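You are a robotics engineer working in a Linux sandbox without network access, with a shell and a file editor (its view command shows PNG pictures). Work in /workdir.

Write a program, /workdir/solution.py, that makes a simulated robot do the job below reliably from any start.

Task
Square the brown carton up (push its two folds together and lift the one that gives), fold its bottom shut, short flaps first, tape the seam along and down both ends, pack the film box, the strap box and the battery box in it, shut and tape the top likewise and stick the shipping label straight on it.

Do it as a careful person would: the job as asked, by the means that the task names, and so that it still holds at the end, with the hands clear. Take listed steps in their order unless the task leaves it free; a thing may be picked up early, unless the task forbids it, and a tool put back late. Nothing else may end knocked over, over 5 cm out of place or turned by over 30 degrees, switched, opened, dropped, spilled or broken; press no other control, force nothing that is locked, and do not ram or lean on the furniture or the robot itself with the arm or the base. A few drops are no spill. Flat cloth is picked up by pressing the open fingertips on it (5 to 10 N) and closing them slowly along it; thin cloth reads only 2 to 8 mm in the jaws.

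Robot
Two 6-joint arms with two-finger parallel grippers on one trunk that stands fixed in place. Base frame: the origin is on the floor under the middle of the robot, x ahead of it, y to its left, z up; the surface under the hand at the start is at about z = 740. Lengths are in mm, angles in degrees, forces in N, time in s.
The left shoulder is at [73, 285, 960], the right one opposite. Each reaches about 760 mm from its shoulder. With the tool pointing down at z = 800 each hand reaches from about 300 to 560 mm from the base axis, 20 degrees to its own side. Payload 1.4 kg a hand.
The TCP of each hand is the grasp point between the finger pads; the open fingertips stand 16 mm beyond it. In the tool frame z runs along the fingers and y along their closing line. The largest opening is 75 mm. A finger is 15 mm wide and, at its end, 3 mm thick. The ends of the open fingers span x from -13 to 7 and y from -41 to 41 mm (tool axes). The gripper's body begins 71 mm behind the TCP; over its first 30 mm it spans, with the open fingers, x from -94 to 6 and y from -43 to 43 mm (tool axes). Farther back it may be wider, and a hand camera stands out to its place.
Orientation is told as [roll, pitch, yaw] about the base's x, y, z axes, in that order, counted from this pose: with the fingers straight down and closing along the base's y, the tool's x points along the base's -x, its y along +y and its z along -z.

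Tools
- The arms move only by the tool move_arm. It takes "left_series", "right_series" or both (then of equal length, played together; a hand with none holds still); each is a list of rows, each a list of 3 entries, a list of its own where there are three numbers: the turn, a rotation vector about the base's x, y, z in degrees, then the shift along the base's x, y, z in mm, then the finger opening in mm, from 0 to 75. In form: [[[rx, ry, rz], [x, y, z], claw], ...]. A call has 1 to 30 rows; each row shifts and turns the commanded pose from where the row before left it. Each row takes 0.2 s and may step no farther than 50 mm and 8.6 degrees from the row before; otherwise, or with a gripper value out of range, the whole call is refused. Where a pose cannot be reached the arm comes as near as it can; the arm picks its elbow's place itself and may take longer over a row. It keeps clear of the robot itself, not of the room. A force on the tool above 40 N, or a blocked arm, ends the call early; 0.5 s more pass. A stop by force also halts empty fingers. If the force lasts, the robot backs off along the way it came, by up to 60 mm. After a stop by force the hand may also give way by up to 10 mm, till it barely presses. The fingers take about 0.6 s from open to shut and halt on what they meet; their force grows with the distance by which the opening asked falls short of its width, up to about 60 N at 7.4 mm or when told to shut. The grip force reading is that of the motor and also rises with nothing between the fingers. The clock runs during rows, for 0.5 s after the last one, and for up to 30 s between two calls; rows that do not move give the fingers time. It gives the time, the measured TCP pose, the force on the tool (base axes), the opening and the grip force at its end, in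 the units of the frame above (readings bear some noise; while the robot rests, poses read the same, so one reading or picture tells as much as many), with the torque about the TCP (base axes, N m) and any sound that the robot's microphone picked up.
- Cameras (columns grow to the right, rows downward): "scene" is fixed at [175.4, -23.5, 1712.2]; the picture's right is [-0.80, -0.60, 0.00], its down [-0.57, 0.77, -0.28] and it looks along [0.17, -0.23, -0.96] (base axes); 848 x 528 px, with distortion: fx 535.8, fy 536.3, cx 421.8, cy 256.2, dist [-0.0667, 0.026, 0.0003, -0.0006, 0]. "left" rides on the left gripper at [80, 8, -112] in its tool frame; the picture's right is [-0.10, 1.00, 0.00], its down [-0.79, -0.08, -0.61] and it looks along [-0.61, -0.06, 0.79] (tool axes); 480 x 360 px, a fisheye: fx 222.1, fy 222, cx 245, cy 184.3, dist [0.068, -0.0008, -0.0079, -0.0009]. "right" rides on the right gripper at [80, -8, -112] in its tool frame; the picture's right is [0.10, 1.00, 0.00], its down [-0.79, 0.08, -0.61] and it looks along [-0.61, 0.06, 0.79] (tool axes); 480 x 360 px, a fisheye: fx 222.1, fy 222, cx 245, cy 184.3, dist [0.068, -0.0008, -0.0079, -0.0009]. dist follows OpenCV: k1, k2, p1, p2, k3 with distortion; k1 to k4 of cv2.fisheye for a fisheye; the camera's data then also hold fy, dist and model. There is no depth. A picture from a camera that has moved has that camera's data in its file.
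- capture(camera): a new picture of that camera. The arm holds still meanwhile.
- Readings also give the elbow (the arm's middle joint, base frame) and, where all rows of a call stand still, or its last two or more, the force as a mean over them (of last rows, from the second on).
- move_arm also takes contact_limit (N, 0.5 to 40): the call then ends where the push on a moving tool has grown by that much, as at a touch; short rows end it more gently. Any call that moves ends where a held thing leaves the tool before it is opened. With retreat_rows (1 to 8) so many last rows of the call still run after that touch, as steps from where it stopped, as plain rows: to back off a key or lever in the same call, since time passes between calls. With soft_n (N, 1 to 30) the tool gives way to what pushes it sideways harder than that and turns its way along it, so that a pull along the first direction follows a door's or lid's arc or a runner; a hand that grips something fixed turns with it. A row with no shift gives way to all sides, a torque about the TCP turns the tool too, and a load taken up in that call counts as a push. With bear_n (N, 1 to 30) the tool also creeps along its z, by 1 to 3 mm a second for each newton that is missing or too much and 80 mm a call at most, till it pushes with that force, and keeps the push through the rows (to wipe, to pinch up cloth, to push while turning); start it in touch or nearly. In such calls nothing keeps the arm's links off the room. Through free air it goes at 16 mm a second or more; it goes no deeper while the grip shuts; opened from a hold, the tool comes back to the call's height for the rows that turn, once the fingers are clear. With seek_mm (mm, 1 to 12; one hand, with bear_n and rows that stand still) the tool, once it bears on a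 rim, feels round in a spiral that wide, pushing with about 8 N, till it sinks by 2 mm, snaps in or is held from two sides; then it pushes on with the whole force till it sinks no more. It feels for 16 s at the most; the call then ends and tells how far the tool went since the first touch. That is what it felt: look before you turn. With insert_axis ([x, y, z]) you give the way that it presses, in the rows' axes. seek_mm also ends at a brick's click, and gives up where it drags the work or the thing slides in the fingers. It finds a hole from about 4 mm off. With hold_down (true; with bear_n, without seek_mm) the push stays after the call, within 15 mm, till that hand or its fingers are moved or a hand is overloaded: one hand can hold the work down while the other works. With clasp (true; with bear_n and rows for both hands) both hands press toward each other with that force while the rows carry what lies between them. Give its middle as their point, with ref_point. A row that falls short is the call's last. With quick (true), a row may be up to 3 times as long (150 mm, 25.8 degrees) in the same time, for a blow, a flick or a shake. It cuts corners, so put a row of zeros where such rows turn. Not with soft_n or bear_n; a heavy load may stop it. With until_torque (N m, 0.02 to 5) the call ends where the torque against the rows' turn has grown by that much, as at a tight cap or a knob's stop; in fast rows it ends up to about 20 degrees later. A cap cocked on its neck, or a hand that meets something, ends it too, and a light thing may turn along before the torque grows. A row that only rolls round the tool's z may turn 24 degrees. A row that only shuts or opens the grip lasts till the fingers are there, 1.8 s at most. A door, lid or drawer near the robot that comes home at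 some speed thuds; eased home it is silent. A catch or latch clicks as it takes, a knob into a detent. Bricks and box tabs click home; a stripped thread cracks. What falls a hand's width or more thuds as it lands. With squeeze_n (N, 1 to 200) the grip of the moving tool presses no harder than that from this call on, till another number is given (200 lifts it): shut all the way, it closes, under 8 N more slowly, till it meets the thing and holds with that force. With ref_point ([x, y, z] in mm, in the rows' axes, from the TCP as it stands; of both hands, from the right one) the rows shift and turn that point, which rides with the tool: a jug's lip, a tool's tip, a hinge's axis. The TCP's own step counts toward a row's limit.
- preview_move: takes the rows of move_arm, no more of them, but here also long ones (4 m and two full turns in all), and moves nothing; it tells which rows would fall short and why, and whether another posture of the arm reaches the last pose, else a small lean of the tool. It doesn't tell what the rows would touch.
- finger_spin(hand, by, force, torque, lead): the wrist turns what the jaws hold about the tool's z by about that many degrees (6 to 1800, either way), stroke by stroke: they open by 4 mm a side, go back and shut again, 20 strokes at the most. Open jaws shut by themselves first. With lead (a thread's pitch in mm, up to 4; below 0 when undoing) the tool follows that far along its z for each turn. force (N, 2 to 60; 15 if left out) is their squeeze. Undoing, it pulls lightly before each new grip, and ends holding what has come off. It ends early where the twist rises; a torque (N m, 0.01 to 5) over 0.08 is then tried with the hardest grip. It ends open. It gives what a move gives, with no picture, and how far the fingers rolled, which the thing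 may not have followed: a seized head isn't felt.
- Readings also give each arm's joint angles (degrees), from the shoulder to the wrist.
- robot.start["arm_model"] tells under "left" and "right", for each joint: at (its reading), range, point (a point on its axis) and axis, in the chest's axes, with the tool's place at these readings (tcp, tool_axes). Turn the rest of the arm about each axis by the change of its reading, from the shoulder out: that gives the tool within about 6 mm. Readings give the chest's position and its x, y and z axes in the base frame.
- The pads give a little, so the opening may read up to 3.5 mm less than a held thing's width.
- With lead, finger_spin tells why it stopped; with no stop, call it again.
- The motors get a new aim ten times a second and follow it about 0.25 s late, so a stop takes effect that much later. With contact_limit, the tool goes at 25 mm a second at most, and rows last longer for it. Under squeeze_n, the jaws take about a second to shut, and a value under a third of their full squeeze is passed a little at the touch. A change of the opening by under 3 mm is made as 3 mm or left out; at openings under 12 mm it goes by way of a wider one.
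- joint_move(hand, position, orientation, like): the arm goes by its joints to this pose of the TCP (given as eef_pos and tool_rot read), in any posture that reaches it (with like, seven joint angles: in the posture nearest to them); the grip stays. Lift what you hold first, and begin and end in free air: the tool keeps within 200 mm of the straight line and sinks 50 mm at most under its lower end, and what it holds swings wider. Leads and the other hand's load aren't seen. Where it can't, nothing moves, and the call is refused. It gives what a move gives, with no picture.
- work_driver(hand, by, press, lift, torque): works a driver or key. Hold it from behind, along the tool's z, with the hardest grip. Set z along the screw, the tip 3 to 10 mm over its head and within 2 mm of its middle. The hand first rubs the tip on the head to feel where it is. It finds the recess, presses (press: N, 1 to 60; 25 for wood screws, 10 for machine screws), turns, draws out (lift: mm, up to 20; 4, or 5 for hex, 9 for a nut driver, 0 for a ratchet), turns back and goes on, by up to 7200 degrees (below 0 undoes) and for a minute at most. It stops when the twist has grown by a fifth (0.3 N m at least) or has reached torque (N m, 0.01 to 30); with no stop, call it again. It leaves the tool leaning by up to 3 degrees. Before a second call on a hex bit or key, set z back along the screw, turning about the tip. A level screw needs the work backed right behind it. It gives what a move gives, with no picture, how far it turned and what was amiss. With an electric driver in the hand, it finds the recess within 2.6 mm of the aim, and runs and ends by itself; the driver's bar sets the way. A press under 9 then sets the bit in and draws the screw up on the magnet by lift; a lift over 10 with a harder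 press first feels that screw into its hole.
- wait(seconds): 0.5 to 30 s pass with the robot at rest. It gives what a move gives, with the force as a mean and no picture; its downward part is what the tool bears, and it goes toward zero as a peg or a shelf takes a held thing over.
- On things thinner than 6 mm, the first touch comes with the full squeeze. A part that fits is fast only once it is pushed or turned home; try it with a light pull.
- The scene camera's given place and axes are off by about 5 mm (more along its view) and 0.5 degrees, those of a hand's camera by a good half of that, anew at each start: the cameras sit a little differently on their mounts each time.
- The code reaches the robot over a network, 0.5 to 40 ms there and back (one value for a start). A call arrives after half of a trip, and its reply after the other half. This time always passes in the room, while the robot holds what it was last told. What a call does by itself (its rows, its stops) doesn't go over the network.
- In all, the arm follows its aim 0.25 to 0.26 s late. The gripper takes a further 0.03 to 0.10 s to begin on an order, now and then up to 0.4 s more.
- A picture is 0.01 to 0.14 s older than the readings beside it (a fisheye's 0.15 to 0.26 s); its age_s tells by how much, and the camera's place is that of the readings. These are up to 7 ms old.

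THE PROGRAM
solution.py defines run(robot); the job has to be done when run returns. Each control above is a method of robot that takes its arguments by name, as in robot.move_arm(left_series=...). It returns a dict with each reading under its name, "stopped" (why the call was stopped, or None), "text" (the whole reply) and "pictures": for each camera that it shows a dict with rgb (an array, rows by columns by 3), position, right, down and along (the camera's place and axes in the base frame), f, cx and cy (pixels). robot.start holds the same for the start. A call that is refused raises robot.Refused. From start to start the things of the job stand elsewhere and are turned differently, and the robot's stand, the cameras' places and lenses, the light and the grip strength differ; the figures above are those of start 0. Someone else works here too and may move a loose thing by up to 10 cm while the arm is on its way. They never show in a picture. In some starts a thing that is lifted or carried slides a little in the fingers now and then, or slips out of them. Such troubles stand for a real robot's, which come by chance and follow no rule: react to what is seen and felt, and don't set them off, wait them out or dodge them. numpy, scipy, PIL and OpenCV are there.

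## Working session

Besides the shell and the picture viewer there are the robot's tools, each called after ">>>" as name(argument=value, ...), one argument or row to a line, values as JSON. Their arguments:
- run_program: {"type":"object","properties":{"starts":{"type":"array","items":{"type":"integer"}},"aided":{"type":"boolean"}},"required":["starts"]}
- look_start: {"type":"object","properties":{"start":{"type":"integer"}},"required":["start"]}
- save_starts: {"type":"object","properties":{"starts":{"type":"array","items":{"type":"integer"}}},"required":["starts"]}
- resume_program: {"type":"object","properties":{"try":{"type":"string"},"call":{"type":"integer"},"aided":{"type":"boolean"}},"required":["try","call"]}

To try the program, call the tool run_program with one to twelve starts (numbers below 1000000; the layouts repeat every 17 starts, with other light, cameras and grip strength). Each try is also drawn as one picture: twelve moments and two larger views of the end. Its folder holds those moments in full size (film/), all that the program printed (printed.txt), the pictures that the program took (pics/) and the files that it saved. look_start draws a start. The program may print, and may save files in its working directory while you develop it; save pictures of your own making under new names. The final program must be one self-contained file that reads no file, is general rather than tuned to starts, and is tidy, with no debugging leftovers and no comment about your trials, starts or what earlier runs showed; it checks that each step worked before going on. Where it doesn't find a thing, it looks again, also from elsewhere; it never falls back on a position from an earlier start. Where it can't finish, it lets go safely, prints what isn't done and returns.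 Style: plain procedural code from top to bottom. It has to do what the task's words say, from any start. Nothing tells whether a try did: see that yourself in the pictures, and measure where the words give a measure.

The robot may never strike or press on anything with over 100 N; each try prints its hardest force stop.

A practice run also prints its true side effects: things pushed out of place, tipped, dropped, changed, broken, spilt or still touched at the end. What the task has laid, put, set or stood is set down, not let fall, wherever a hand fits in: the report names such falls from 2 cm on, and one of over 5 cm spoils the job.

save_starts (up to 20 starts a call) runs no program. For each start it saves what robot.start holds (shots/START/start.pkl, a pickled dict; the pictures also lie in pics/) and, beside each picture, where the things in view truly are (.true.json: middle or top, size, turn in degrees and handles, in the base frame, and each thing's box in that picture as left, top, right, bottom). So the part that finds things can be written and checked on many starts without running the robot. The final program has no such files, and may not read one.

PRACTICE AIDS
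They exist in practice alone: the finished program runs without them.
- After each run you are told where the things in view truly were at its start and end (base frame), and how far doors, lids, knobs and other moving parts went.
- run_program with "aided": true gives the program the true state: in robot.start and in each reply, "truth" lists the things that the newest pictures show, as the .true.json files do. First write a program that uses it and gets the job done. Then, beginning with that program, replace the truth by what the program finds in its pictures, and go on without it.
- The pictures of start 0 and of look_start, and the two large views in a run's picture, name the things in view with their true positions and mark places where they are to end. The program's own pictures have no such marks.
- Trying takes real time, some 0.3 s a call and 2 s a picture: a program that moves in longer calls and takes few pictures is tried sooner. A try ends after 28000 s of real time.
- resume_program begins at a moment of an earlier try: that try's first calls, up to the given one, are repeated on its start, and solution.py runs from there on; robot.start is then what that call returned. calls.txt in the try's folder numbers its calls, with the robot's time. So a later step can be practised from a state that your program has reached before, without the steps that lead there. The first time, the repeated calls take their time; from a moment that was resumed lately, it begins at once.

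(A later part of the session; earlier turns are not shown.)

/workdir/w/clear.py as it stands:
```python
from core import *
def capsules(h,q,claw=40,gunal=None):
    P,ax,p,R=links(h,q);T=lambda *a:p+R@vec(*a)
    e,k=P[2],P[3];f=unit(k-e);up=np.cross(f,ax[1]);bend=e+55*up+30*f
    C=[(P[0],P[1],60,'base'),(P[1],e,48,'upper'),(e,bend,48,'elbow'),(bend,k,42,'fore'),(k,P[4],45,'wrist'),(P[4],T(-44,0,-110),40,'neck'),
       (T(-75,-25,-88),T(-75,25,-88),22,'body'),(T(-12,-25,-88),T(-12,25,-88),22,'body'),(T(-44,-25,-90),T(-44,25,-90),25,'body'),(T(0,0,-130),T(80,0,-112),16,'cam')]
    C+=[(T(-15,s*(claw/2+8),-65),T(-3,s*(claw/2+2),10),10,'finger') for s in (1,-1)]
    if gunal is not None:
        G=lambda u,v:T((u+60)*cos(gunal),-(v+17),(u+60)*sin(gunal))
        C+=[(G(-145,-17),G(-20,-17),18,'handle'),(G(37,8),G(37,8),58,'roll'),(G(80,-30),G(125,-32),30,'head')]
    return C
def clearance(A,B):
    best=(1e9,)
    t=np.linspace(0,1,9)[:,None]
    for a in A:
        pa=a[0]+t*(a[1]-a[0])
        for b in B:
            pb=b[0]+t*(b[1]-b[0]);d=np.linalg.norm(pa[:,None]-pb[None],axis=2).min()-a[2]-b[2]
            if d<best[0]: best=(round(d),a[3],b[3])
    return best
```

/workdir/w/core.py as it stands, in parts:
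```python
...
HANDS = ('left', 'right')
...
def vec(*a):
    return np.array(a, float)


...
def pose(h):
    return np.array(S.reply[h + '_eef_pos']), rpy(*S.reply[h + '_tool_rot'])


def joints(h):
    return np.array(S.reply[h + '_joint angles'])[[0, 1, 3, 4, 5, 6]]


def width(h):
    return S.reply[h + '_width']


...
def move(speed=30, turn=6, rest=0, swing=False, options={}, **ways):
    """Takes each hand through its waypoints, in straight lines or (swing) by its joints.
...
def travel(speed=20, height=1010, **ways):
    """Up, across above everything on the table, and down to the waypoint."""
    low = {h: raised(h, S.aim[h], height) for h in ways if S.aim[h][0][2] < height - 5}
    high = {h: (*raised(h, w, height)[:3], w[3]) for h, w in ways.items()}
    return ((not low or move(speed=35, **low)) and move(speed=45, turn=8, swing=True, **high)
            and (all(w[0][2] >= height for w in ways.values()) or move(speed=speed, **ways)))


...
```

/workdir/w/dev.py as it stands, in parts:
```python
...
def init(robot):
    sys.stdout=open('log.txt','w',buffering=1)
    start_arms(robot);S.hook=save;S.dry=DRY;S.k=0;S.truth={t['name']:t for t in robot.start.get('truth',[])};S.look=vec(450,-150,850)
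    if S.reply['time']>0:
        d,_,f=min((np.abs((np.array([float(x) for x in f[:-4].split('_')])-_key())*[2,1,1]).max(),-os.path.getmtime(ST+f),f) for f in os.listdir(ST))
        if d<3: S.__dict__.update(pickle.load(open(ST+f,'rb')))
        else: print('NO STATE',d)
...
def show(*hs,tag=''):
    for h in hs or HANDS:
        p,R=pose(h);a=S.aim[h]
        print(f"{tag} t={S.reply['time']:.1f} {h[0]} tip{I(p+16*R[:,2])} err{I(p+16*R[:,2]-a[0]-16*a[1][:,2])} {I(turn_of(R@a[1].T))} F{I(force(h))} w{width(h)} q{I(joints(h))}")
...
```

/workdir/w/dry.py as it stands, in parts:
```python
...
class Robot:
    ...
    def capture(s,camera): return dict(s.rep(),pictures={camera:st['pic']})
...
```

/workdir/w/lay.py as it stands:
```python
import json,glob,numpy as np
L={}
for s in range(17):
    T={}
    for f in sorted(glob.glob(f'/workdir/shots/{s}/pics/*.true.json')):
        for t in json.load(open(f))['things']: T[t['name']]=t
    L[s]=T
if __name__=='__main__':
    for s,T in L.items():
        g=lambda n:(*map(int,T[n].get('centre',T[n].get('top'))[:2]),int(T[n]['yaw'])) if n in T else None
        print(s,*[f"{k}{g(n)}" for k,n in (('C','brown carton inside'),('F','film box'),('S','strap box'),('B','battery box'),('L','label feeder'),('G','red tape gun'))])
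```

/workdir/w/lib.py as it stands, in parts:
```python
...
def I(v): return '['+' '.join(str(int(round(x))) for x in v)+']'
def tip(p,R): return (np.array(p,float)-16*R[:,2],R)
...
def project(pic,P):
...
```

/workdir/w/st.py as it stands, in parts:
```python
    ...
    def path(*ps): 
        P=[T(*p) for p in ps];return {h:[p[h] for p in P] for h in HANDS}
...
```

View /workdir/w/a.png

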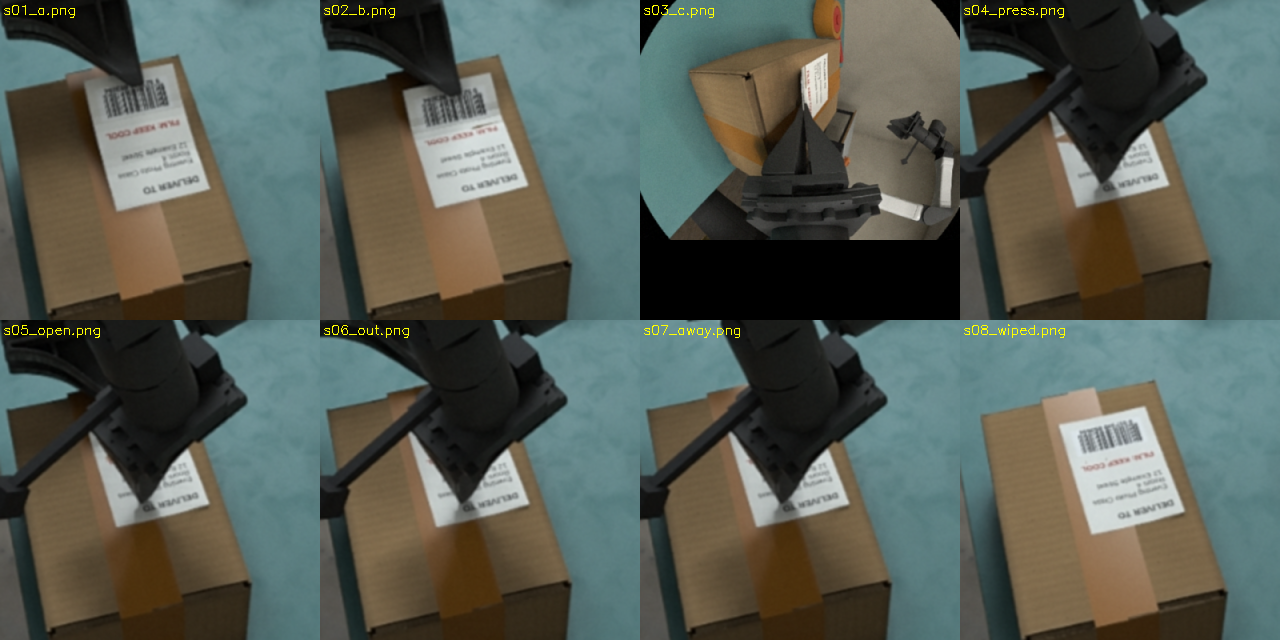

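```bash
cd /workdir
ls shots; python3 w/lay.py; python3 - <<'E'
import json,glob
for s in range(17):
    p=json.load(open(glob.glob(f'/workdir/shots/{s}/pics/*scene.json')[0]))
    print(s,[round(x) for x in p['position']],[round(x,2) for x in p['along']],[round(x,2) for x in p['right']],round(p['f']))
E
cat w/mont.py w/tv.py; python3 w/mont.py w/a.png 3 0.6 $(for s in 0 1 2 3 4 5 6 7 8 9 10 11; do ls shots/$s/pics/*scene.png; done); nproc
```

```text
0
1
10
11
12
13
14
15
16
2
3
4
5
6
7
8
9
0 C(276, -274, -66) F(485, -88, 177) S(314, -70, 33) B(304, 76, 45) L(516, 72, -116) GNone
1 C(447, -258, -110) F(607, -103, -176) S(463, -73, 5) B(518, 119, 5) LNone GNone
2 C(405, -255, -90) F(575, -94, 159) S(371, -16, -1) B(455, 103, -18) L(581, 50, -90) GNone
3 C(413, -163, -97) F(540, 37, -99) S(375, 62, 147) B(533, 206, 91) LNone GNone
4 C(385, -94, -87) F(505, 111, 12) S(359, 144, 35) B(299, 252, -76) L(528, 310, -73) GNone
5 C(316, -230, -78) F(563, -100, -13) S(355, -21, -143) B(267, 148, -52) L(521, 151, -104) G(414, -616, 10)
6 C(355, -205, -90) F(585, -34, -140) S(379, -10, -82) B(251, 42, 142) L(531, 100, -90) G(414, -616, 10)
7 C(346, -141, -86) F(529, 60, 175) S(367, 78, 55) B(363, 308, 100) L(525, 237, -72) GNone
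8 C(430, -156, -91) F(542, 49, -7) S(399, 57, -156) B(361, 163, -52) L(555, 211, -103) GNone
9 C(245, -83, -90) F(482, 106, 173) S(348, 175, 11) B(359, 276, -166) L(485, 224, -96) GNone
10 C(502, -240, -102) F(609, -36, 20) S(468, -23, 150) B(440, 110, 75) LNone GNone
11 C(400, -152, -58) F(347, 106, 178) S(571, 90, -21) B(434, 312, 160) L(594, 246, -67) G(464, -516, 10)
12 C(345, -283, -107) F(430, -77, -96) S(286, -63, 106) B(329, 142, -158) L(554, 50, -89) GNone
13 C(534, -248, -114) F(681, -52, -22) S(413, -71, -21) B(387, 47, 114) L(537, 128, -69) GNone
14 C(229, -120, -89) F(427, 43, -26) S(277, 97, -101) B(266, 263, 172) L(451, 252, -116) GNone
15 C(466, -91, -99) F(684, 59, 25) S(438, 132, -30) B(488, 291, -56) L(676, 196, -80) GNone
16 C(348, -61, -90) F(590, 92, 1) S(390, 107, -8) B(395, 232, 62) L(562, 227, -56) GNone
0 [175, -24, 1712] [0.17, -0.23, -0.96] [-0.8, -0.6, 0.0] 536
1 [254, 57, 1847] [0.26, -0.26, -0.93] [-0.71, -0.7, 0.0] 656
2 [92, -21, 2188] [0.28, -0.0, -0.96] [-0.01, -1.0, 0.0] 676
3 [222, 170, 1814] [0.26, -0.29, -0.92] [-0.74, -0.67, 0.0] 659
4 [243, -132, 1752] [0.2, 0.12, -0.97] [0.52, -0.85, 0.0] 612
5 [156, 130, 1798] [0.18, -0.22, -0.96] [-0.77, -0.64, 0.0] 444
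6 [247, -268, 1757] [0.24, 0.11, -0.97] [0.41, -0.91, 0.0] 676
7 [263, -337, 1724] [0.2, 0.22, -0.95] [0.74, -0.68, 0.0] 646
8 [239, 83, 1825] [0.2, -0.01, -0.98] [-0.04, -1.0, 0.0] 640
9 [10, 117, 1714] [0.43, -0.19, -0.88] [-0.4, -0.92, 0.0] 676
10 [368, 110, 1869] [0.13, -0.26, -0.96] [-0.89, -0.46, 0.0] 574
11 [323, -12, 1780] [0.14, -0.01, -0.99] [-0.09, -1.0, 0.0] 544
12 [34, -463, 2074] [0.25, 0.18, -0.95] [0.57, -0.82, 0.0] 676
13 [267, 218, 1815] [0.22, -0.38, -0.9] [-0.87, -0.5, 0.0] 588
14 [81, 34, 1735] [0.24, -0.1, -0.96] [-0.39, -0.92, 0.0] 567
15 [380, -665, 1487] [0.16, 0.62, -0.77] [0.97, -0.25, 0.0] 676
16 [10, -10, 2083] [0.33, -0.03, -0.94] [-0.08, -1.0, 0.0] 676
import sys,cv2,numpy as np
def mont(files,out,cols=3,scale=1.0):
    ims=[cv2.imread(f) for f in files]
    ims=[cv2.resize(i,None,fx=scale,fy=scale,interpolation=cv2.INTER_CUBIC if scale>1 else cv2.INTER_AREA) for i in ims]
    h=max(i.shape[0] for i in ims);w=max(i.shape[1] for i in ims)
    rows=(len(ims)+cols-1)//cols
    M=np.zeros((rows*h,cols*w,3),np.uint8)
    for k,i in enumerate(ims):
        M[k//cols*h:k//cols*h+i.shape[0],k%cols*w:k%cols*w+i.shape[1]]=i
        cv2.putText(M,files[k][-28:],(k%cols*w+3,k//cols*h+14),0,0.45,(0,255,255),1)
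    cv2.imwrite(out,M)
if __name__=='__main__':
    mont(sys.argv[4:],sys.argv[1],int(sys.argv[2]),float(sys.argv[3]))
import sys; sys.path.insert(0,'/workdir/w')
from st import *
from lib import loadpic
ims=[]
for s in map(int,sys.argv[1:]):
    pic=loadpic(f'/workdir/shots/{s}/pics/000_scene');k=2.6
    im=topview(pic,740,100,900,-850,450,k)[:,:,::-1].copy();px=lambda x,y:(int((450-y)/k),int((900-x)/k))
    for x in range(200,900,100): cv2.line(im,px(x,450),px(x,430),(0,255,255));cv2.putText(im,str(x),px(x,425),0,.35,(0,255,255))
    cv2.rectangle(im,px(371,-364),px(529,-136),(0,0,255));cv2.putText(im,f"{s} cam{I(pic['position'])}",(60,14),0,.45,(0,255,255));ims.append(im)
while len(ims)%3: ims.append(ims[0]*0)
cv2.imwrite('/workdir/w/a.png',np.vstack([np.hstack(ims[i:i+3]) for i in range(0,len(ims),3)]))
2
```

View /workdir/w/a.png

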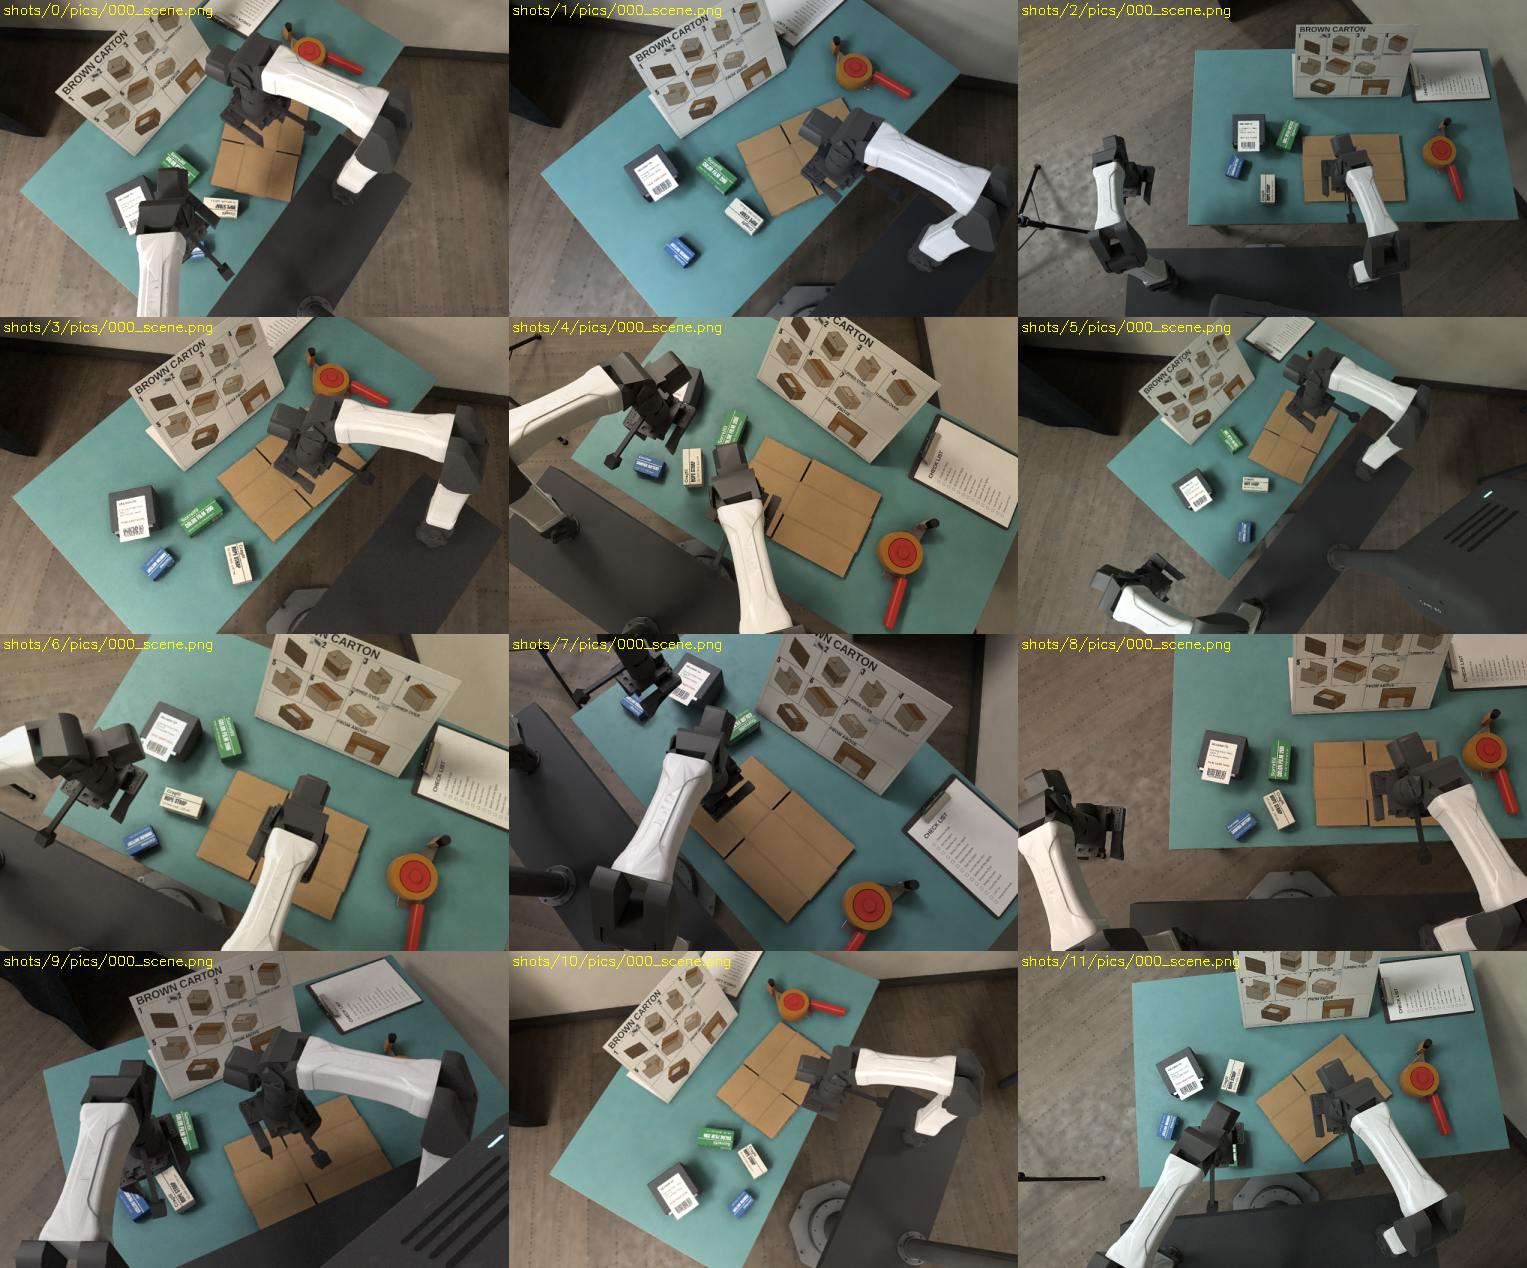

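```bash
cd /workdir; cat > solution.py <<'E'
import sys; sys.path.insert(0,'/workdir/w')
from st import *
D=[]
def rec(tag,cams=('scene',)):
    for cam in cams:
        r=S.robot.capture(camera=cam)
        D.append(dict(tag=tag,cam=cam,pic=r['pictures'][cam],truth=r.get('truth'),pose={h:pose(h) for h in HANDS},q={h:joints(h) for h in HANDS},w={h:width(h) for h in HANDS}))
def run(robot):
    init(robot);D.clear()
    P=dict(left=at((150,560,1030),rpy(0,-20,65),claw=0),right=at((150,-560,1030),rpy(0,-20,-65),claw=0))
    travel(**P);rec('park')
    for k,(l,r) in enumerate([(((430,-100,850),rpy(0,-55,-45)),((450,-300,850),rpy(0,-55,0))),
                              (((420,-120,900),rpy(0,-75,-60)),((470,-250,900),rpy(0,-70,25))),
                              (((440,-60,860),rpy(-25,-30,-10)),((440,-330,860),rpy(25,-30,0))),
                              (((520,150,860),rpy(0,-55,-10)),((450,-100,860),rpy(0,-50,30))),
                              (((420,60,860),rpy(0,-40,-30)),((420,-520,860),rpy(0,-50,-30)))]):
        travel(height=930,left=tip(*l),right=tip(*r));move(rest=2,left=tip(*l),right=tip(*r));rec(k,('scene','left','right') if k in(2,4) else('scene',));show()
    pickle.dump(D,open('D.pkl','wb'))
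E
python3 w/dry.py
```

```text
dry ok
```

>>> run_program(
  starts=[17,19,26,27,29,32],
  aided=true,
)

```text
start 17: the program ran to its end; ended at 35 s after 31 calls; force stops 0; side effects: none; picture: runs/070_start17/film.png
truly, at the start (base frame, mm): brown carton middle [317.0, -256.0, 742.0], turned -66.0 degrees; film box middle [485.0, -88.0, 759.0], turned 177.0 degrees; brown carton inside top [276.0, -274.0, 818.0], turned -66.0 degrees; strap box middle [314.0, -70.0, 760.0], turned 33.0 degrees; battery box middle [304.0, 76.0, 755.0], turned 45.0 degrees; shipping label middle [493.0, 83.0, 815.0], turned -116.0 degrees; brown carton back bottom flap middle [298.0, -429.0, 751.0], turned to 0.0 degrees (shut 90.0, open 0.0); brown carton back wall middle [379.0, -392.0, 751.0], turned to 178.0 degrees (shut 90.0, open 0.0); brown carton front bottom flap middle [236.0, -293.0, 742.0], turned to 0.0 degrees (shut 90.0, open 0.0); brown carton left bottom flap middle [225.0, -259.0, 748.0], turned to 0.0 degrees (shut 90.0, open 0.0); brown carton left wall middle [302.0, -224.0, 748.0], turned to 2.0 degrees (shut 90.0, open 0.0); brown carton back top flap middle [460.0, -355.0, 751.0], turned to 0.0 degrees (shut 90.0, open 0.0); brown carton front top flap middle [398.0, -219.0, 742.0], turned to 0.0 degrees (shut 90.0, open 0.0); brown carton left top flap middle [380.0, -189.0, 748.0], turned to 0.0 degrees (shut 90.0, open 0.0); red tape gun middle [364.0, -666.0, 769.0], turned 10.0 degrees; label feeder middle [516.0, 72.0, 777.0], turned -116.0 degrees
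truly, at the end (base frame, mm): brown carton middle [317.0, -256.0, 742.0], turned -66.0 degrees; film box middle [485.0, -88.0, 759.0], turned 177.0 degrees; brown carton inside top [276.0, -274.0, 818.0], turned -66.0 degrees; strap box middle [314.0, -70.0, 760.0], turned 33.0 degrees; battery box middle [304.0, 76.0, 755.0], turned 45.0 degrees; shipping label middle [493.0, 83.0, 815.0], turned -116.0 degrees; label feeder middle [516.0, 72.0, 777.0], turned -116.0 degrees; brown carton back wall middle [379.0, -392.0, 751.0], turned to 178.0 degrees (shut 90.0, open 0.0); brown carton back bottom flap middle [298.0, -429.0, 751.0], turned to 0.0 degrees (shut 90.0, open 0.0); red tape gun middle [364.0, -666.0, 769.0], turned 10.0 degrees; brown carton back top flap middle [460.0, -355.0, 751.0], turned to 0.0 degrees (shut 90.0, open 0.0); brown carton left top flap middle [380.0, -189.0, 748.0], turned to 0.0 degrees (shut 90.0, open 0.0); brown carton front bottom flap middle [236.0, -293.0, 742.0], turned to 0.0 degrees (shut 90.0, open 0.0); brown carton front top flap middle [398.0, -219.0, 742.0], turned to 0.0 degrees (shut 90.0, open 0.0); brown carton left wall middle [302.0, -224.0, 748.0], turned to 2.0 degrees (shut 90.0, open 0.0); brown carton left bottom flap middle [225.0, -259.0, 748.0], turned to 0.0 degrees (shut 90.0, open 0.0)
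truly, parts that move: brown carton back bottom flap turns from 90 (shut) to 0 (open) degrees: 0 at the start, 0 to 0 on the way, 0 at the end; brown carton back wall turns from 90 (shut) to 0 (open) degrees: 178 at the start, 178 to 178 on the way, 178 at the end; brown carton front bottom flap turns from 90 (shut) to 0 (open) degrees: 0 at the start, 0 to 0 on the way, 0 at the end; brown carton left bottom flap turns from 90 (shut) to 0 (open) degrees: 0 at the start, 0 to 0 on the way, 0 at the end; brown carton left wall turns from 90 (shut) to 0 (open) degrees: 2 at the start, 2 to 2 on the way, 2 at the end; brown carton back top flap turns from 90 (shut) to 0 (open) degrees: 0 at the start, 0 to 0 on the way, 0 at the end; brown carton front top flap turns from 90 (shut) to 0 (open) degrees: 0 at the start, 0 to 0 on the way, 0 at the end; brown carton left top flap turns from 90 (shut) to 0 (open) degrees: 0 at the start, 0 to 0 on the way, 0 at the end

start 19: the program ran to its end; ended at 35 s after 31 calls; force stops 0; side effects: none; picture: runs/070_start19/film.png
truly, at the start (base frame, mm): brown carton middle [450.0, -255.0, 742.0], turned -90.0 degrees; film box middle [575.0, -94.0, 759.0], turned 159.0 degrees; brown carton inside top [405.0, -255.0, 818.0], turned -90.0 degrees; strap box middle [371.0, -16.0, 760.0], turned -1.0 degrees; battery box middle [455.0, 103.0, 755.0], turned -18.0 degrees; shipping label middle [555.0, 50.0, 815.0], turned -90.0 degrees; brown carton left bottom flap middle [365.0, -220.0, 748.0], turned to 0.0 degrees (shut 90.0, open 0.0); brown carton front bottom flap middle [361.0, -255.0, 742.0], turned to 0.0 degrees (shut 90.0, open 0.0); brown carton left wall middle [450.0, -220.0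, 748.0], turned to 2.0 degrees (shut 90.0, open 0.0); brown carton back bottom flap middle [361.0, -405.0, 751.0], turned to 0.0 degrees (shut 90.0, open 0.0); brown carton back wall middle [450.0, -405.0, 751.0], turned to 178.0 degrees (shut 90.0, open 0.0); brown carton left top flap middle [535.0, -220.0, 748.0], turned to 0.0 degrees (shut 90.0, open 0.0); brown carton front top flap middle [539.0, -255.0, 742.0], turned to 0.0 degrees (shut 90.0, open 0.0); brown carton back top flap middle [539.0, -405.0, 751.0], turned to 0.0 degrees (shut 90.0, open 0.0); label feeder middle [581.0, 50.0, 777.0], turned -90.0 degrees
truly, at the end (base frame, mm): brown carton middle [450.0, -255.0, 742.0], turned -90.0 degrees; film box middle [575.0, -94.0, 759.0], turned 159.0 degrees; brown carton inside top [405.0, -255.0, 818.0], turned -90.0 degrees; strap box middle [371.0, -16.0, 760.0], turned -1.0 degrees; battery box middle [455.0, 103.0, 755.0], turned -18.0 degrees; shipping label middle [555.0, 50.0, 815.0], turned -90.0 degrees; brown carton back bottom flap middle [361.0, -405.0, 751.0], turned to 0.0 degrees (shut 90.0, open 0.0); brown carton back wall middle [450.0, -405.0, 751.0], turned to 178.0 degrees (shut 90.0, open 0.0); label feeder middle [581.0, 50.0, 777.0], turned -90.0 degrees; red tape gun middle [464.0, -666.0, 769.0], turned 10.0 degrees; brown carton back top flap middle [539.0, -405.0, 751.0], turned to 0.0 degrees (shut 90.0, open 0.0); brown carton front bottom flap middle [361.0, -255.0, 742.0], turned to 0.0 degrees (shut 90.0, open 0.0); brown carton front top flap middle [539.0, -255.0, 742.0], turned to 0.0 degrees (shut 90.0, open 0.0); brown carton left bottom flap middle [365.0, -220.0, 748.0], turned to 0.0 degrees (shut 90.0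, open 0.0); brown carton left wall middle [450.0, -220.0, 748.0], turned to 2.0 degrees (shut 90.0, open 0.0); brown carton left top flap middle [535.0, -220.0, 748.0], turned to 0.0 degrees (shut 90.0, open 0.0)
truly, parts that move: brown carton left bottom flap turns from 90 (shut) to 0 (open) degrees: 0 at the start, 0 to 0 on the way, 0 at the end; brown carton front bottom flap turns from 90 (shut) to 0 (open) degrees: 0 at the start, 0 to 0 on the way, 0 at the end; brown carton left wall turns from 90 (shut) to 0 (open) degrees: 2 at the start, 2 to 2 on the way, 2 at the end; brown carton back bottom flap turns from 90 (shut) to 0 (open) degrees: 0 at the start, 0 to 0 on the way, 0 at the end; brown carton back wall turns from 90 (shut) to 0 (open) degrees: 178 at the start, 178 to 178 on the way, 178 at the end; brown carton left top flap turns from 90 (shut) to 0 (open) degrees: 0 at the start, 0 to 0 on the way, 0 at the end; brown carton front top flap turns from 90 (shut) to 0 (open) degrees: 0 at the start, 0 to 0 on the way, 0 at the end; brown carton back top flap turns from 90 (shut) to 0 (open) degrees: 0 at the start, 0 to 0 on the way, 0 at the end

start 26: the program ran to its end; ended at 36 s after 31 calls; force stops 0; side effects: none; picture: runs/070_start26/film.png
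truly, at the start (base frame, mm): brown carton middle [290.0, -83.0, 742.0], turned -90.0 degrees; film box middle [482.0, 106.0, 759.0], turned 173.0 degrees; brown carton inside top [245.0, -83.0, 818.0], turned -90.0 degrees; strap box middle [348.0, 175.0, 760.0], turned 11.0 degrees; battery box middle [359.0, 276.0, 755.0], turned -166.0 degrees; shipping label middle [459.0, 227.0, 815.0], turned -96.0 degrees; brown carton left wall middle [290.0, -48.0, 748.0], turned to 2.0 degrees (shut 90.0, open 0.0); brown carton left top flap middle [375.0, -47.0, 748.0], turned to 0.0 degrees (shut 90.0, open 0.0); brown carton front top flap middle [379.0, -83.0, 742.0], turned to 0.0 degrees (shut 90.0, open 0.0); label feeder middle [485.0, 224.0, 777.0], turned -96.0 degrees; brown carton back wall middle [291.0, -233.0, 751.0], turned to 178.0 degrees (shut 90.0, open 0.0); brown carton left bottom flap middle [205.0, -48.0, 748.0], turned to 0.0 degrees (shut 90.0, open 0.0); brown carton front bottom flap middle [201.0, -83.0, 742.0], turned to 0.0 degrees (shut 90.0, open 0.0); brown carton back top flap middle [379.0, -232.0, 751.0], turned to 0.0 degrees (shut 90.0, open 0.0); brown carton back bottom flap middle [202.0, -233.0, 751.0], turned to 0.0 degrees (shut 90.0, open 0.0); carton leaflet middle [708.0, -100.0, 873.0], turned -86.0 degrees
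truly, at the end (base frame, mm): brown carton middle [290.0, -83.0, 742.0], turned -90.0 degrees; film box middle [482.0, 106.0, 759.0], turned 173.0 degrees; brown carton inside top [245.0, -83.0, 818.0], turned -90.0 degrees; strap box middle [348.0, 175.0, 760.0], turned 11.0 degrees; battery box middle [359.0, 276.0, 755.0], turned -166.0 degrees; shipping label middle [459.0, 227.0, 815.0], turned -96.0 degrees; red tape gun middle [364.0, -516.0, 769.0], turned 10.0 degrees; brown carton left top flap middle [375.0, -47.0, 748.0], turned to 0.0 degrees (shut 90.0, open 0.0); label feeder middle [485.0, 224.0, 777.0], turned -96.0 degrees; brown carton front top flap middle [379.0, -83.0, 742.0], turned to 0.0 degrees (shut 90.0, open 0.0); brown carton left wall middle [290.0, -48.0, 748.0], turned to 2.0 degrees (shut 90.0, open 0.0); brown carton left bottom flap middle [205.0, -48.0, 748.0], turned to 0.0 degrees (shut 90.0, open 0.0); brown carton front bottom flap middle [201.0, -83.0, 742.0], turned to 0.0 degrees (shut 90.0, open 0.0); brown carton back top flap middle [379.0, -232.0, 751.0], turned to 0.0 degrees (shut 90.0, open 0.0); brown carton back wall middle [291.0, -233.0, 751.0], turned to 178.0 degrees (shut 90.0, open 0.0); carton leaflet middle [708.0, -100.0, 873.0], turned -86.0 degrees
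truly, parts that move: brown carton left wall turns from 90 (shut) to 0 (open) degrees: 2 at the start, 2 to 2 on the way, 2 at the end; brown carton left top flap turns from 90 (shut) to 0 (open) degrees: 0 at the start, 0 to 0 on the way, 0 at the end; brown carton front top flap turns from 90 (shut) to 0 (open) degrees: 0 at the start, 0 to 0 on the way, 0 at the end; brown carton back wall turns from 90 (shut) to 0 (open) degrees: 178 at the start, 178 to 178 on the way, 178 at the end; brown carton left bottom flap turns from 90 (shut) to 0 (open) degrees: 0 at the start, 0 to 0 on the way, 0 at the end; brown carton front bottom flap turns from 90 (shut) to 0 (open) degrees: 0 at the start, 0 to 0 on the way, 0 at the end; brown carton back top flap turns from 90 (shut) to 0 (open) degrees: 0 at the start, 0 to 0 on the way, 0 at the end; brown carton back bottom flap turns from 90 (shut) to 0 (open) degrees: 0 at the start, 0 to 0 on the way, 0 at the end

start 27: the program ran to its end; ended at 36 s after 31 calls; force stops 0; side effects: none; picture: runs/070_start27/film.png
truly, at the start (base frame, mm): brown carton middle [546.0, -250.0, 742.0], turned -102.0 degrees; film box middle [609.0, -36.0, 759.0], turned 20.0 degrees; brown carton inside top [502.0, -240.0, 818.0], turned -102.0 degrees; strap box middle [468.0, -23.0, 760.0], turned 150.0 degrees; battery box middle [440.0, 110.0, 755.0], turned 75.0 degrees; shipping label middle [615.0, 176.0, 815.0], turned -117.0 degrees; brown carton front bottom flap middle [459.0, -231.0, 742.0], turned to 0.0 degrees (shut 90.0, open 0.0); brown carton left bottom flap middle [470.0, -198.0, 748.0], turned to 0.0 degrees (shut 90.0, open 0.0); brown carton back bottom flap middle [428.0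, -378.0, 751.0], turned to 0.0 degrees (shut 90.0, open 0.0); brown carton right bottom flap middle [424.0, -413.0, 744.0], turned to -0.0 degrees (shut 90.0, open 0.0); brown carton left wall middle [553.0, -215.0, 748.0], turned to 2.0 degrees (shut 90.0, open 0.0); brown carton back wall middle [515.0, -396.0, 751.0], turned to 178.0 degrees (shut 90.0, open 0.0); brown carton left top flap middle [636.0, -233.0, 748.0], turned to 0.0 degrees (shut 90.0, open 0.0); brown carton front top flap middle [633.0, -268.0, 742.0], turned to 0.0 degrees (shut 90.0, open 0.0); brown carton back top flap middle [601.0, -415.0, 751.0], turned to 0.0 degrees (shut 90.0, open 0.0)
truly, at the end (base frame, mm): brown carton middle [546.0, -250.0, 742.0], turned -102.0 degrees; film box middle [609.0, -36.0, 759.0], turned 20.0 degrees; brown carton inside top [502.0, -240.0, 818.0], turned -102.0 degrees; strap box middle [468.0, -23.0, 760.0], turned 150.0 degrees; battery box middle [440.0, 110.0, 755.0], turned 75.0 degrees; shipping label middle [615.0, 176.0, 815.0], turned -117.0 degrees; brown carton right bottom flap middle [424.0, -413.0, 744.0], turned to -0.0 degrees (shut 90.0, open 0.0); brown carton back bottom flap middle [428.0, -378.0, 751.0], turned to 0.0 degrees (shut 90.0, open 0.0); brown carton back wall middle [515.0, -396.0, 751.0], turned to 178.0 degrees (shut 90.0, open 0.0); red tape gun middle [564.0, -616.0, 769.0], turned 10.0 degrees; brown carton back top flap middle [601.0, -415.0, 751.0], turned to 0.0 degrees (shut 90.0, open 0.0); label feeder middle [638.0, 164.0, 777.0], turned -117.0 degrees; brown carton left bottom flap middle [470.0, -198.0, 748.0], turned to 0.0 degrees (shut 90.0, open 0.0); brown carton front bottom flap middle [459.0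, -231.0, 742.0], turned to 0.0 degrees (shut 90.0, open 0.0); brown carton left wall middle [553.0, -215.0, 748.0], turned to 2.0 degrees (shut 90.0, open 0.0); brown carton front top flap middle [633.0, -268.0, 742.0], turned to 0.0 degrees (shut 90.0, open 0.0)
truly, parts that move: brown carton front bottom flap turns from 90 (shut) to 0 (open) degrees: 0 at the start, 0 to 0 on the way, 0 at the end; brown carton left bottom flap turns from 90 (shut) to 0 (open) degrees: 0 at the start, 0 to 0 on the way, 0 at the end; brown carton back bottom flap turns from 90 (shut) to 0 (open) degrees: 0 at the start, 0 to 0 on the way, 0 at the end; brown carton right bottom flap turns from 90 (shut) to 0 (open) degrees: -0 at the start, -0 to -0 on the way, -0 at the end; brown carton left wall turns from 90 (shut) to 0 (open) degrees: 2 at the start, 2 to 2 on the way, 2 at the end; brown carton back wall turns from 90 (shut) to 0 (open) degrees: 178 at the start, 178 to 178 on the way, 178 at the end; brown carton left top flap turns from 90 (shut) to 0 (open) degrees: 0 at the start, 0 to 0 on the way, 0 at the end; brown carton front top flap turns from 90 (shut) to 0 (open) degrees: 0 at the start, 0 to 0 on the way, 0 at the end

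start 29: the program ran to its end; ended at 37 s after 31 calls; force stops 0; side effects: none; picture: runs/070_start29/film.png
truly, at the start (base frame, mm): brown carton middle [387.0, -297.0, 742.0], turned -107.0 degrees; film box middle [430.0, -77.0, 759.0], turned -96.0 degrees; brown carton inside top [345.0, -283.0, 818.0], turned -107.0 degrees; strap box middle [286.0, -63.0, 760.0], turned 106.0 degrees; battery box middle [329.0, 142.0, 755.0], turned -158.0 degrees; shipping label middle [528.0, 49.0, 815.0], turned -89.0 degrees; brown carton back wall middle [343.0, -440.0, 751.0], turned to 178.0 degrees (shut 90.0, open 0.0); brown carton back bottom flap middle [258.0, -413.0, 751.0], turned to 0.0 degrees (shut 90.0, open 0.0); brown carton right wall middle [332.0, -473.0, 744.0], turned to 2.0 degrees (shut 90.0, open 0.0); brown carton front bottom flap middle [302.0, -270.0, 742.0], turned to 0.0 degrees (shut 90.0, open 0.0); brown carton right bottom flap middle [251.0, -448.0, 744.0], turned to -0.0 degrees (shut 90.0, open 0.0); brown carton left wall middle [398.0, -263.0, 748.0], turned to 2.0 degrees (shut 90.0, open 0.0); brown carton left bottom flap middle [317.0, -238.0, 748.0], turned to 0.0 degrees (shut 90.0, open 0.0); brown carton back top flap middle [427.0, -466.0, 751.0], turned to 0.0 degrees (shut 90.0, open 0.0); brown carton right top flap middle [413.0, -498.0, 744.0], turned to -0.0 degrees (shut 90.0, open 0.0); brown carton front top flap middle [472.0, -323.0, 742.0], turned to 0.0 degrees (shut 90.0, open 0.0)
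truly, at the end (base frame, mm): brown carton middle [387.0, -297.0, 742.0], turned -107.0 degrees; film box middle [430.0, -77.0, 759.0], turned -96.0 degrees; brown carton inside top [345.0, -283.0, 818.0], turned -107.0 degrees; strap box middle [286.0, -63.0, 760.0], turned 106.0 degrees; battery box middle [329.0, 142.0, 755.0], turned -158.0 degrees; shipping label middle [528.0, 49.0, 815.0], turned -89.0 degrees; brown carton right top flap middle [413.0, -498.0, 744.0], turned to -0.0 degrees (shut 90.0, open 0.0); brown carton back top flap middle [427.0, -466.0, 751.0], turned to 0.0 degrees (shut 90.0, open 0.0); brown carton right wall middle [332.0, -473.0, 744.0], turned to 2.0 degrees (shut 90.0, open 0.0); brown carton back wall middle [343.0, -440.0, 751.0], turned to 178.0 degrees (shut 90.0, open 0.0); label feeder middle [554.0, 50.0, 777.0], turned -89.0 degrees; red tape gun middle [414.0, -666.0, 769.0], turned 10.0 degrees; brown carton right bottom flap middle [251.0, -448.0, 744.0], turned to -0.0 degrees (shut 90.0, open 0.0); brown carton back bottom flap middle [258.0, -413.0, 751.0], turned to 0.0 degrees (shut 90.0, open 0.0); brown carton front top flap middle [472.0, -323.0, 742.0], turned to 0.0 degrees (shut 90.0, open 0.0); brown carton left top flap middle [479.0, -288.0, 748.0], turned to 0.0 degrees (shut 90.0, open 0.0)
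truly, parts that move: brown carton back wall turns from 90 (shut) to 0 (open) degrees: 178 at the start, 178 to 178 on the way, 178 at the end; brown carton back bottom flap turns from 90 (shut) to 0 (open) degrees: 0 at the start, 0 to 0 on the way, 0 at the end; brown carton right wall turns from 90 (shut) to 0 (open) degrees: 2 at the start, 2 to 2 on the way, 2 at the end; brown carton front bottom flap turns from 90 (shut) to 0 (open) degrees: 0 at the start, 0 to 0 on the way, 0 at the end; brown carton right bottom flap turns from 90 (shut) to 0 (open) degrees: -0 at the start, -0 to -0 on the way, -0 at the end; brown carton left wall turns from 90 (shut) to 0 (open) degrees: 2 at the start, 2 to 2 on the way, 2 at the end; brown carton left bottom flap turns from 90 (shut) to 0 (open) degrees: 0 at the start, 0 to 0 on the way, 0 at the end; brown carton back top flap turns from 90 (shut) to 0 (open) degrees: 0 at the start, 0 to 0 on the way, 0 at the end

start 32: the program ran to its end; ended at 35 s after 31 calls; force stops 0; side effects: none; picture: runs/070_start32/film.png
truly, at the start (base frame, mm): brown carton middle [510.0, -98.0, 742.0], turned -99.0 degrees; film box middle [684.0, 59.0, 759.0], turned 25.0 degrees; brown carton inside top [466.0, -91.0, 818.0], turned -99.0 degrees; strap box middle [438.0, 132.0, 760.0], turned -30.0 degrees; battery box middle [488.0, 291.0, 755.0], turned -56.0 degrees; shipping label middle [651.0, 192.0, 815.0], turned -80.0 degrees; brown carton back bottom flap middle [398.0, -232.0, 751.0], turned to 0.0 degrees (shut 90.0, open 0.0); brown carton front bottom flap middle [422.0, -84.0, 742.0], turned to 0.0 degrees (shut 90.0, open 0.0); brown carton left bottom flap middle [432.0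, -50.0, 748.0], turned to 0.0 degrees (shut 90.0, open 0.0); brown carton right bottom flap middle [397.0, -268.0, 744.0], turned to -0.0 degrees (shut 90.0, open 0.0); brown carton back wall middle [486.0, -246.0, 751.0], turned to 178.0 degrees (shut 90.0, open 0.0); brown carton left wall middle [516.0, -64.0, 748.0], turned to 2.0 degrees (shut 90.0, open 0.0); brown carton back top flap middle [574.0, -261.0, 751.0], turned to 0.0 degrees (shut 90.0, open 0.0); brown carton front top flap middle [598.0, -113.0, 742.0], turned to 0.0 degrees (shut 90.0, open 0.0); brown carton left top flap middle [599.0, -77.0, 748.0], turned to 0.0 degrees (shut 90.0, open 0.0)
truly, at the end (base frame, mm): brown carton middle [510.0, -98.0, 742.0], turned -99.0 degrees; film box middle [684.0, 59.0, 759.0], turned 25.0 degrees; brown carton inside top [466.0, -91.0, 818.0], turned -99.0 degrees; strap box middle [438.0, 132.0, 760.0], turned -30.0 degrees; battery box middle [488.0, 291.0, 755.0], turned -56.0 degrees; shipping label middle [651.0, 192.0, 815.0], turned -80.0 degrees; brown carton left bottom flap middle [432.0, -50.0, 748.0], turned to 0.0 degrees (shut 90.0, open 0.0); brown carton front bottom flap middle [422.0, -84.0, 742.0], turned to 0.0 degrees (shut 90.0, open 0.0); brown carton left wall middle [516.0, -64.0, 748.0], turned to 2.0 degrees (shut 90.0, open 0.0); red tape gun middle [564.0, -516.0, 769.0], turned 10.0 degrees; brown carton left top flap middle [599.0, -77.0, 748.0], turned to 0.0 degrees (shut 90.0, open 0.0); brown carton right wall middle [481.0, -281.0, 744.0], turned to 2.0 degrees (shut 90.0, open 0.0); brown carton right bottom flap middle [397.0, -268.0, 744.0], turned to -0.0 degrees (shut 90.0, open 0.0); brown carton front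 top flap middle [598.0, -113.0, 742.0], turned to 0.0 degrees (shut 90.0, open 0.0); brown carton right top flap middle [564.0, -295.0, 744.0], turned to -0.0 degrees (shut 90.0, open 0.0); brown carton back wall middle [486.0, -246.0, 751.0], turned to 178.0 degrees (shut 90.0, open 0.0)
truly, parts that move: brown carton back bottom flap turns from 90 (shut) to 0 (open) degrees: 0 at the start, 0 to 0 on the way, 0 at the end; brown carton front bottom flap turns from 90 (shut) to 0 (open) degrees: 0 at the start, 0 to 0 on the way, 0 at the end; brown carton left bottom flap turns from 90 (shut) to 0 (open) degrees: 0 at the start, 0 to 0 on the way, 0 at the end; brown carton right bottom flap turns from 90 (shut) to 0 (open) degrees: -0 at the start, -0 to -0 on the way, -0 at the end; brown carton back wall turns from 90 (shut) to 0 (open) degrees: 178 at the start, 178 to 178 on the way, 178 at the end; brown carton left wall turns from 90 (shut) to 0 (open) degrees: 2 at the start, 2 to 2 on the way, 2 at the end; brown carton back top flap turns from 90 (shut) to 0 (open) degrees: 0 at the start, 0 to 0 on the way, 0 at the end; brown carton front top flap turns from 90 (shut) to 0 (open) degrees: 0 at the start, 0 to 0 on the way, 0 at the end
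```

```bash
cd /workdir; cat > w/t21.py <<'E'
import sys; sys.path.insert(0,'/workdir/w')
from dev import *
rows=[];parks=[]
for s in (17,19,26,27,29,32):
    D=pickle.load(open(f'/workdir/runs/070_start{s}/D.pkl','rb'));row=[]
    print(s,I(D[0]['pic']['position']),round(D[0]['pic']['f']))
    parks.append(cv2.resize(D[0]['pic']['rgb'][:,:,::-1],None,fx=.6,fy=.6,interpolation=cv2.INTER_AREA))
    for d in D[1:]:
        if d['cam']!='scene': continue
        for h in HANDS:
            p,R=d['pose'][h];t=p+R@vec(-3,0,16);u,v=project(d['pic'],t)
            k=d['pic']['f']/np.linalg.norm(t-d['pic']['position']);s_=150/(100*k)
            M=np.array([[s_,0,75-u*s_],[0,s_,75-v*s_]]);im=cv2.warpAffine(d['pic']['rgb'][:,:,::-1].copy(),M,(150,150),flags=cv2.INTER_CUBIC)
            cv2.circle(im,(75,75),2,(0,0,255),-1);row.append(im)
    rows.append(np.hstack(row))
cv2.imwrite('/workdir/w/a.png',np.vstack(rows));cv2.imwrite('/workdir/w/b.png',np.vstack([np.hstack(parks[:3]),np.hstack(parks[3:])]))
E
python3 w/t21.py
```

```text
17 [127 194 1783] 620
19 [59 -36 2179] 676
26 [146 103 1754] 619
27 [369 210 1839] 571
29 [-76 -992 1753] 676
32 [359 -208 1812] 610
```

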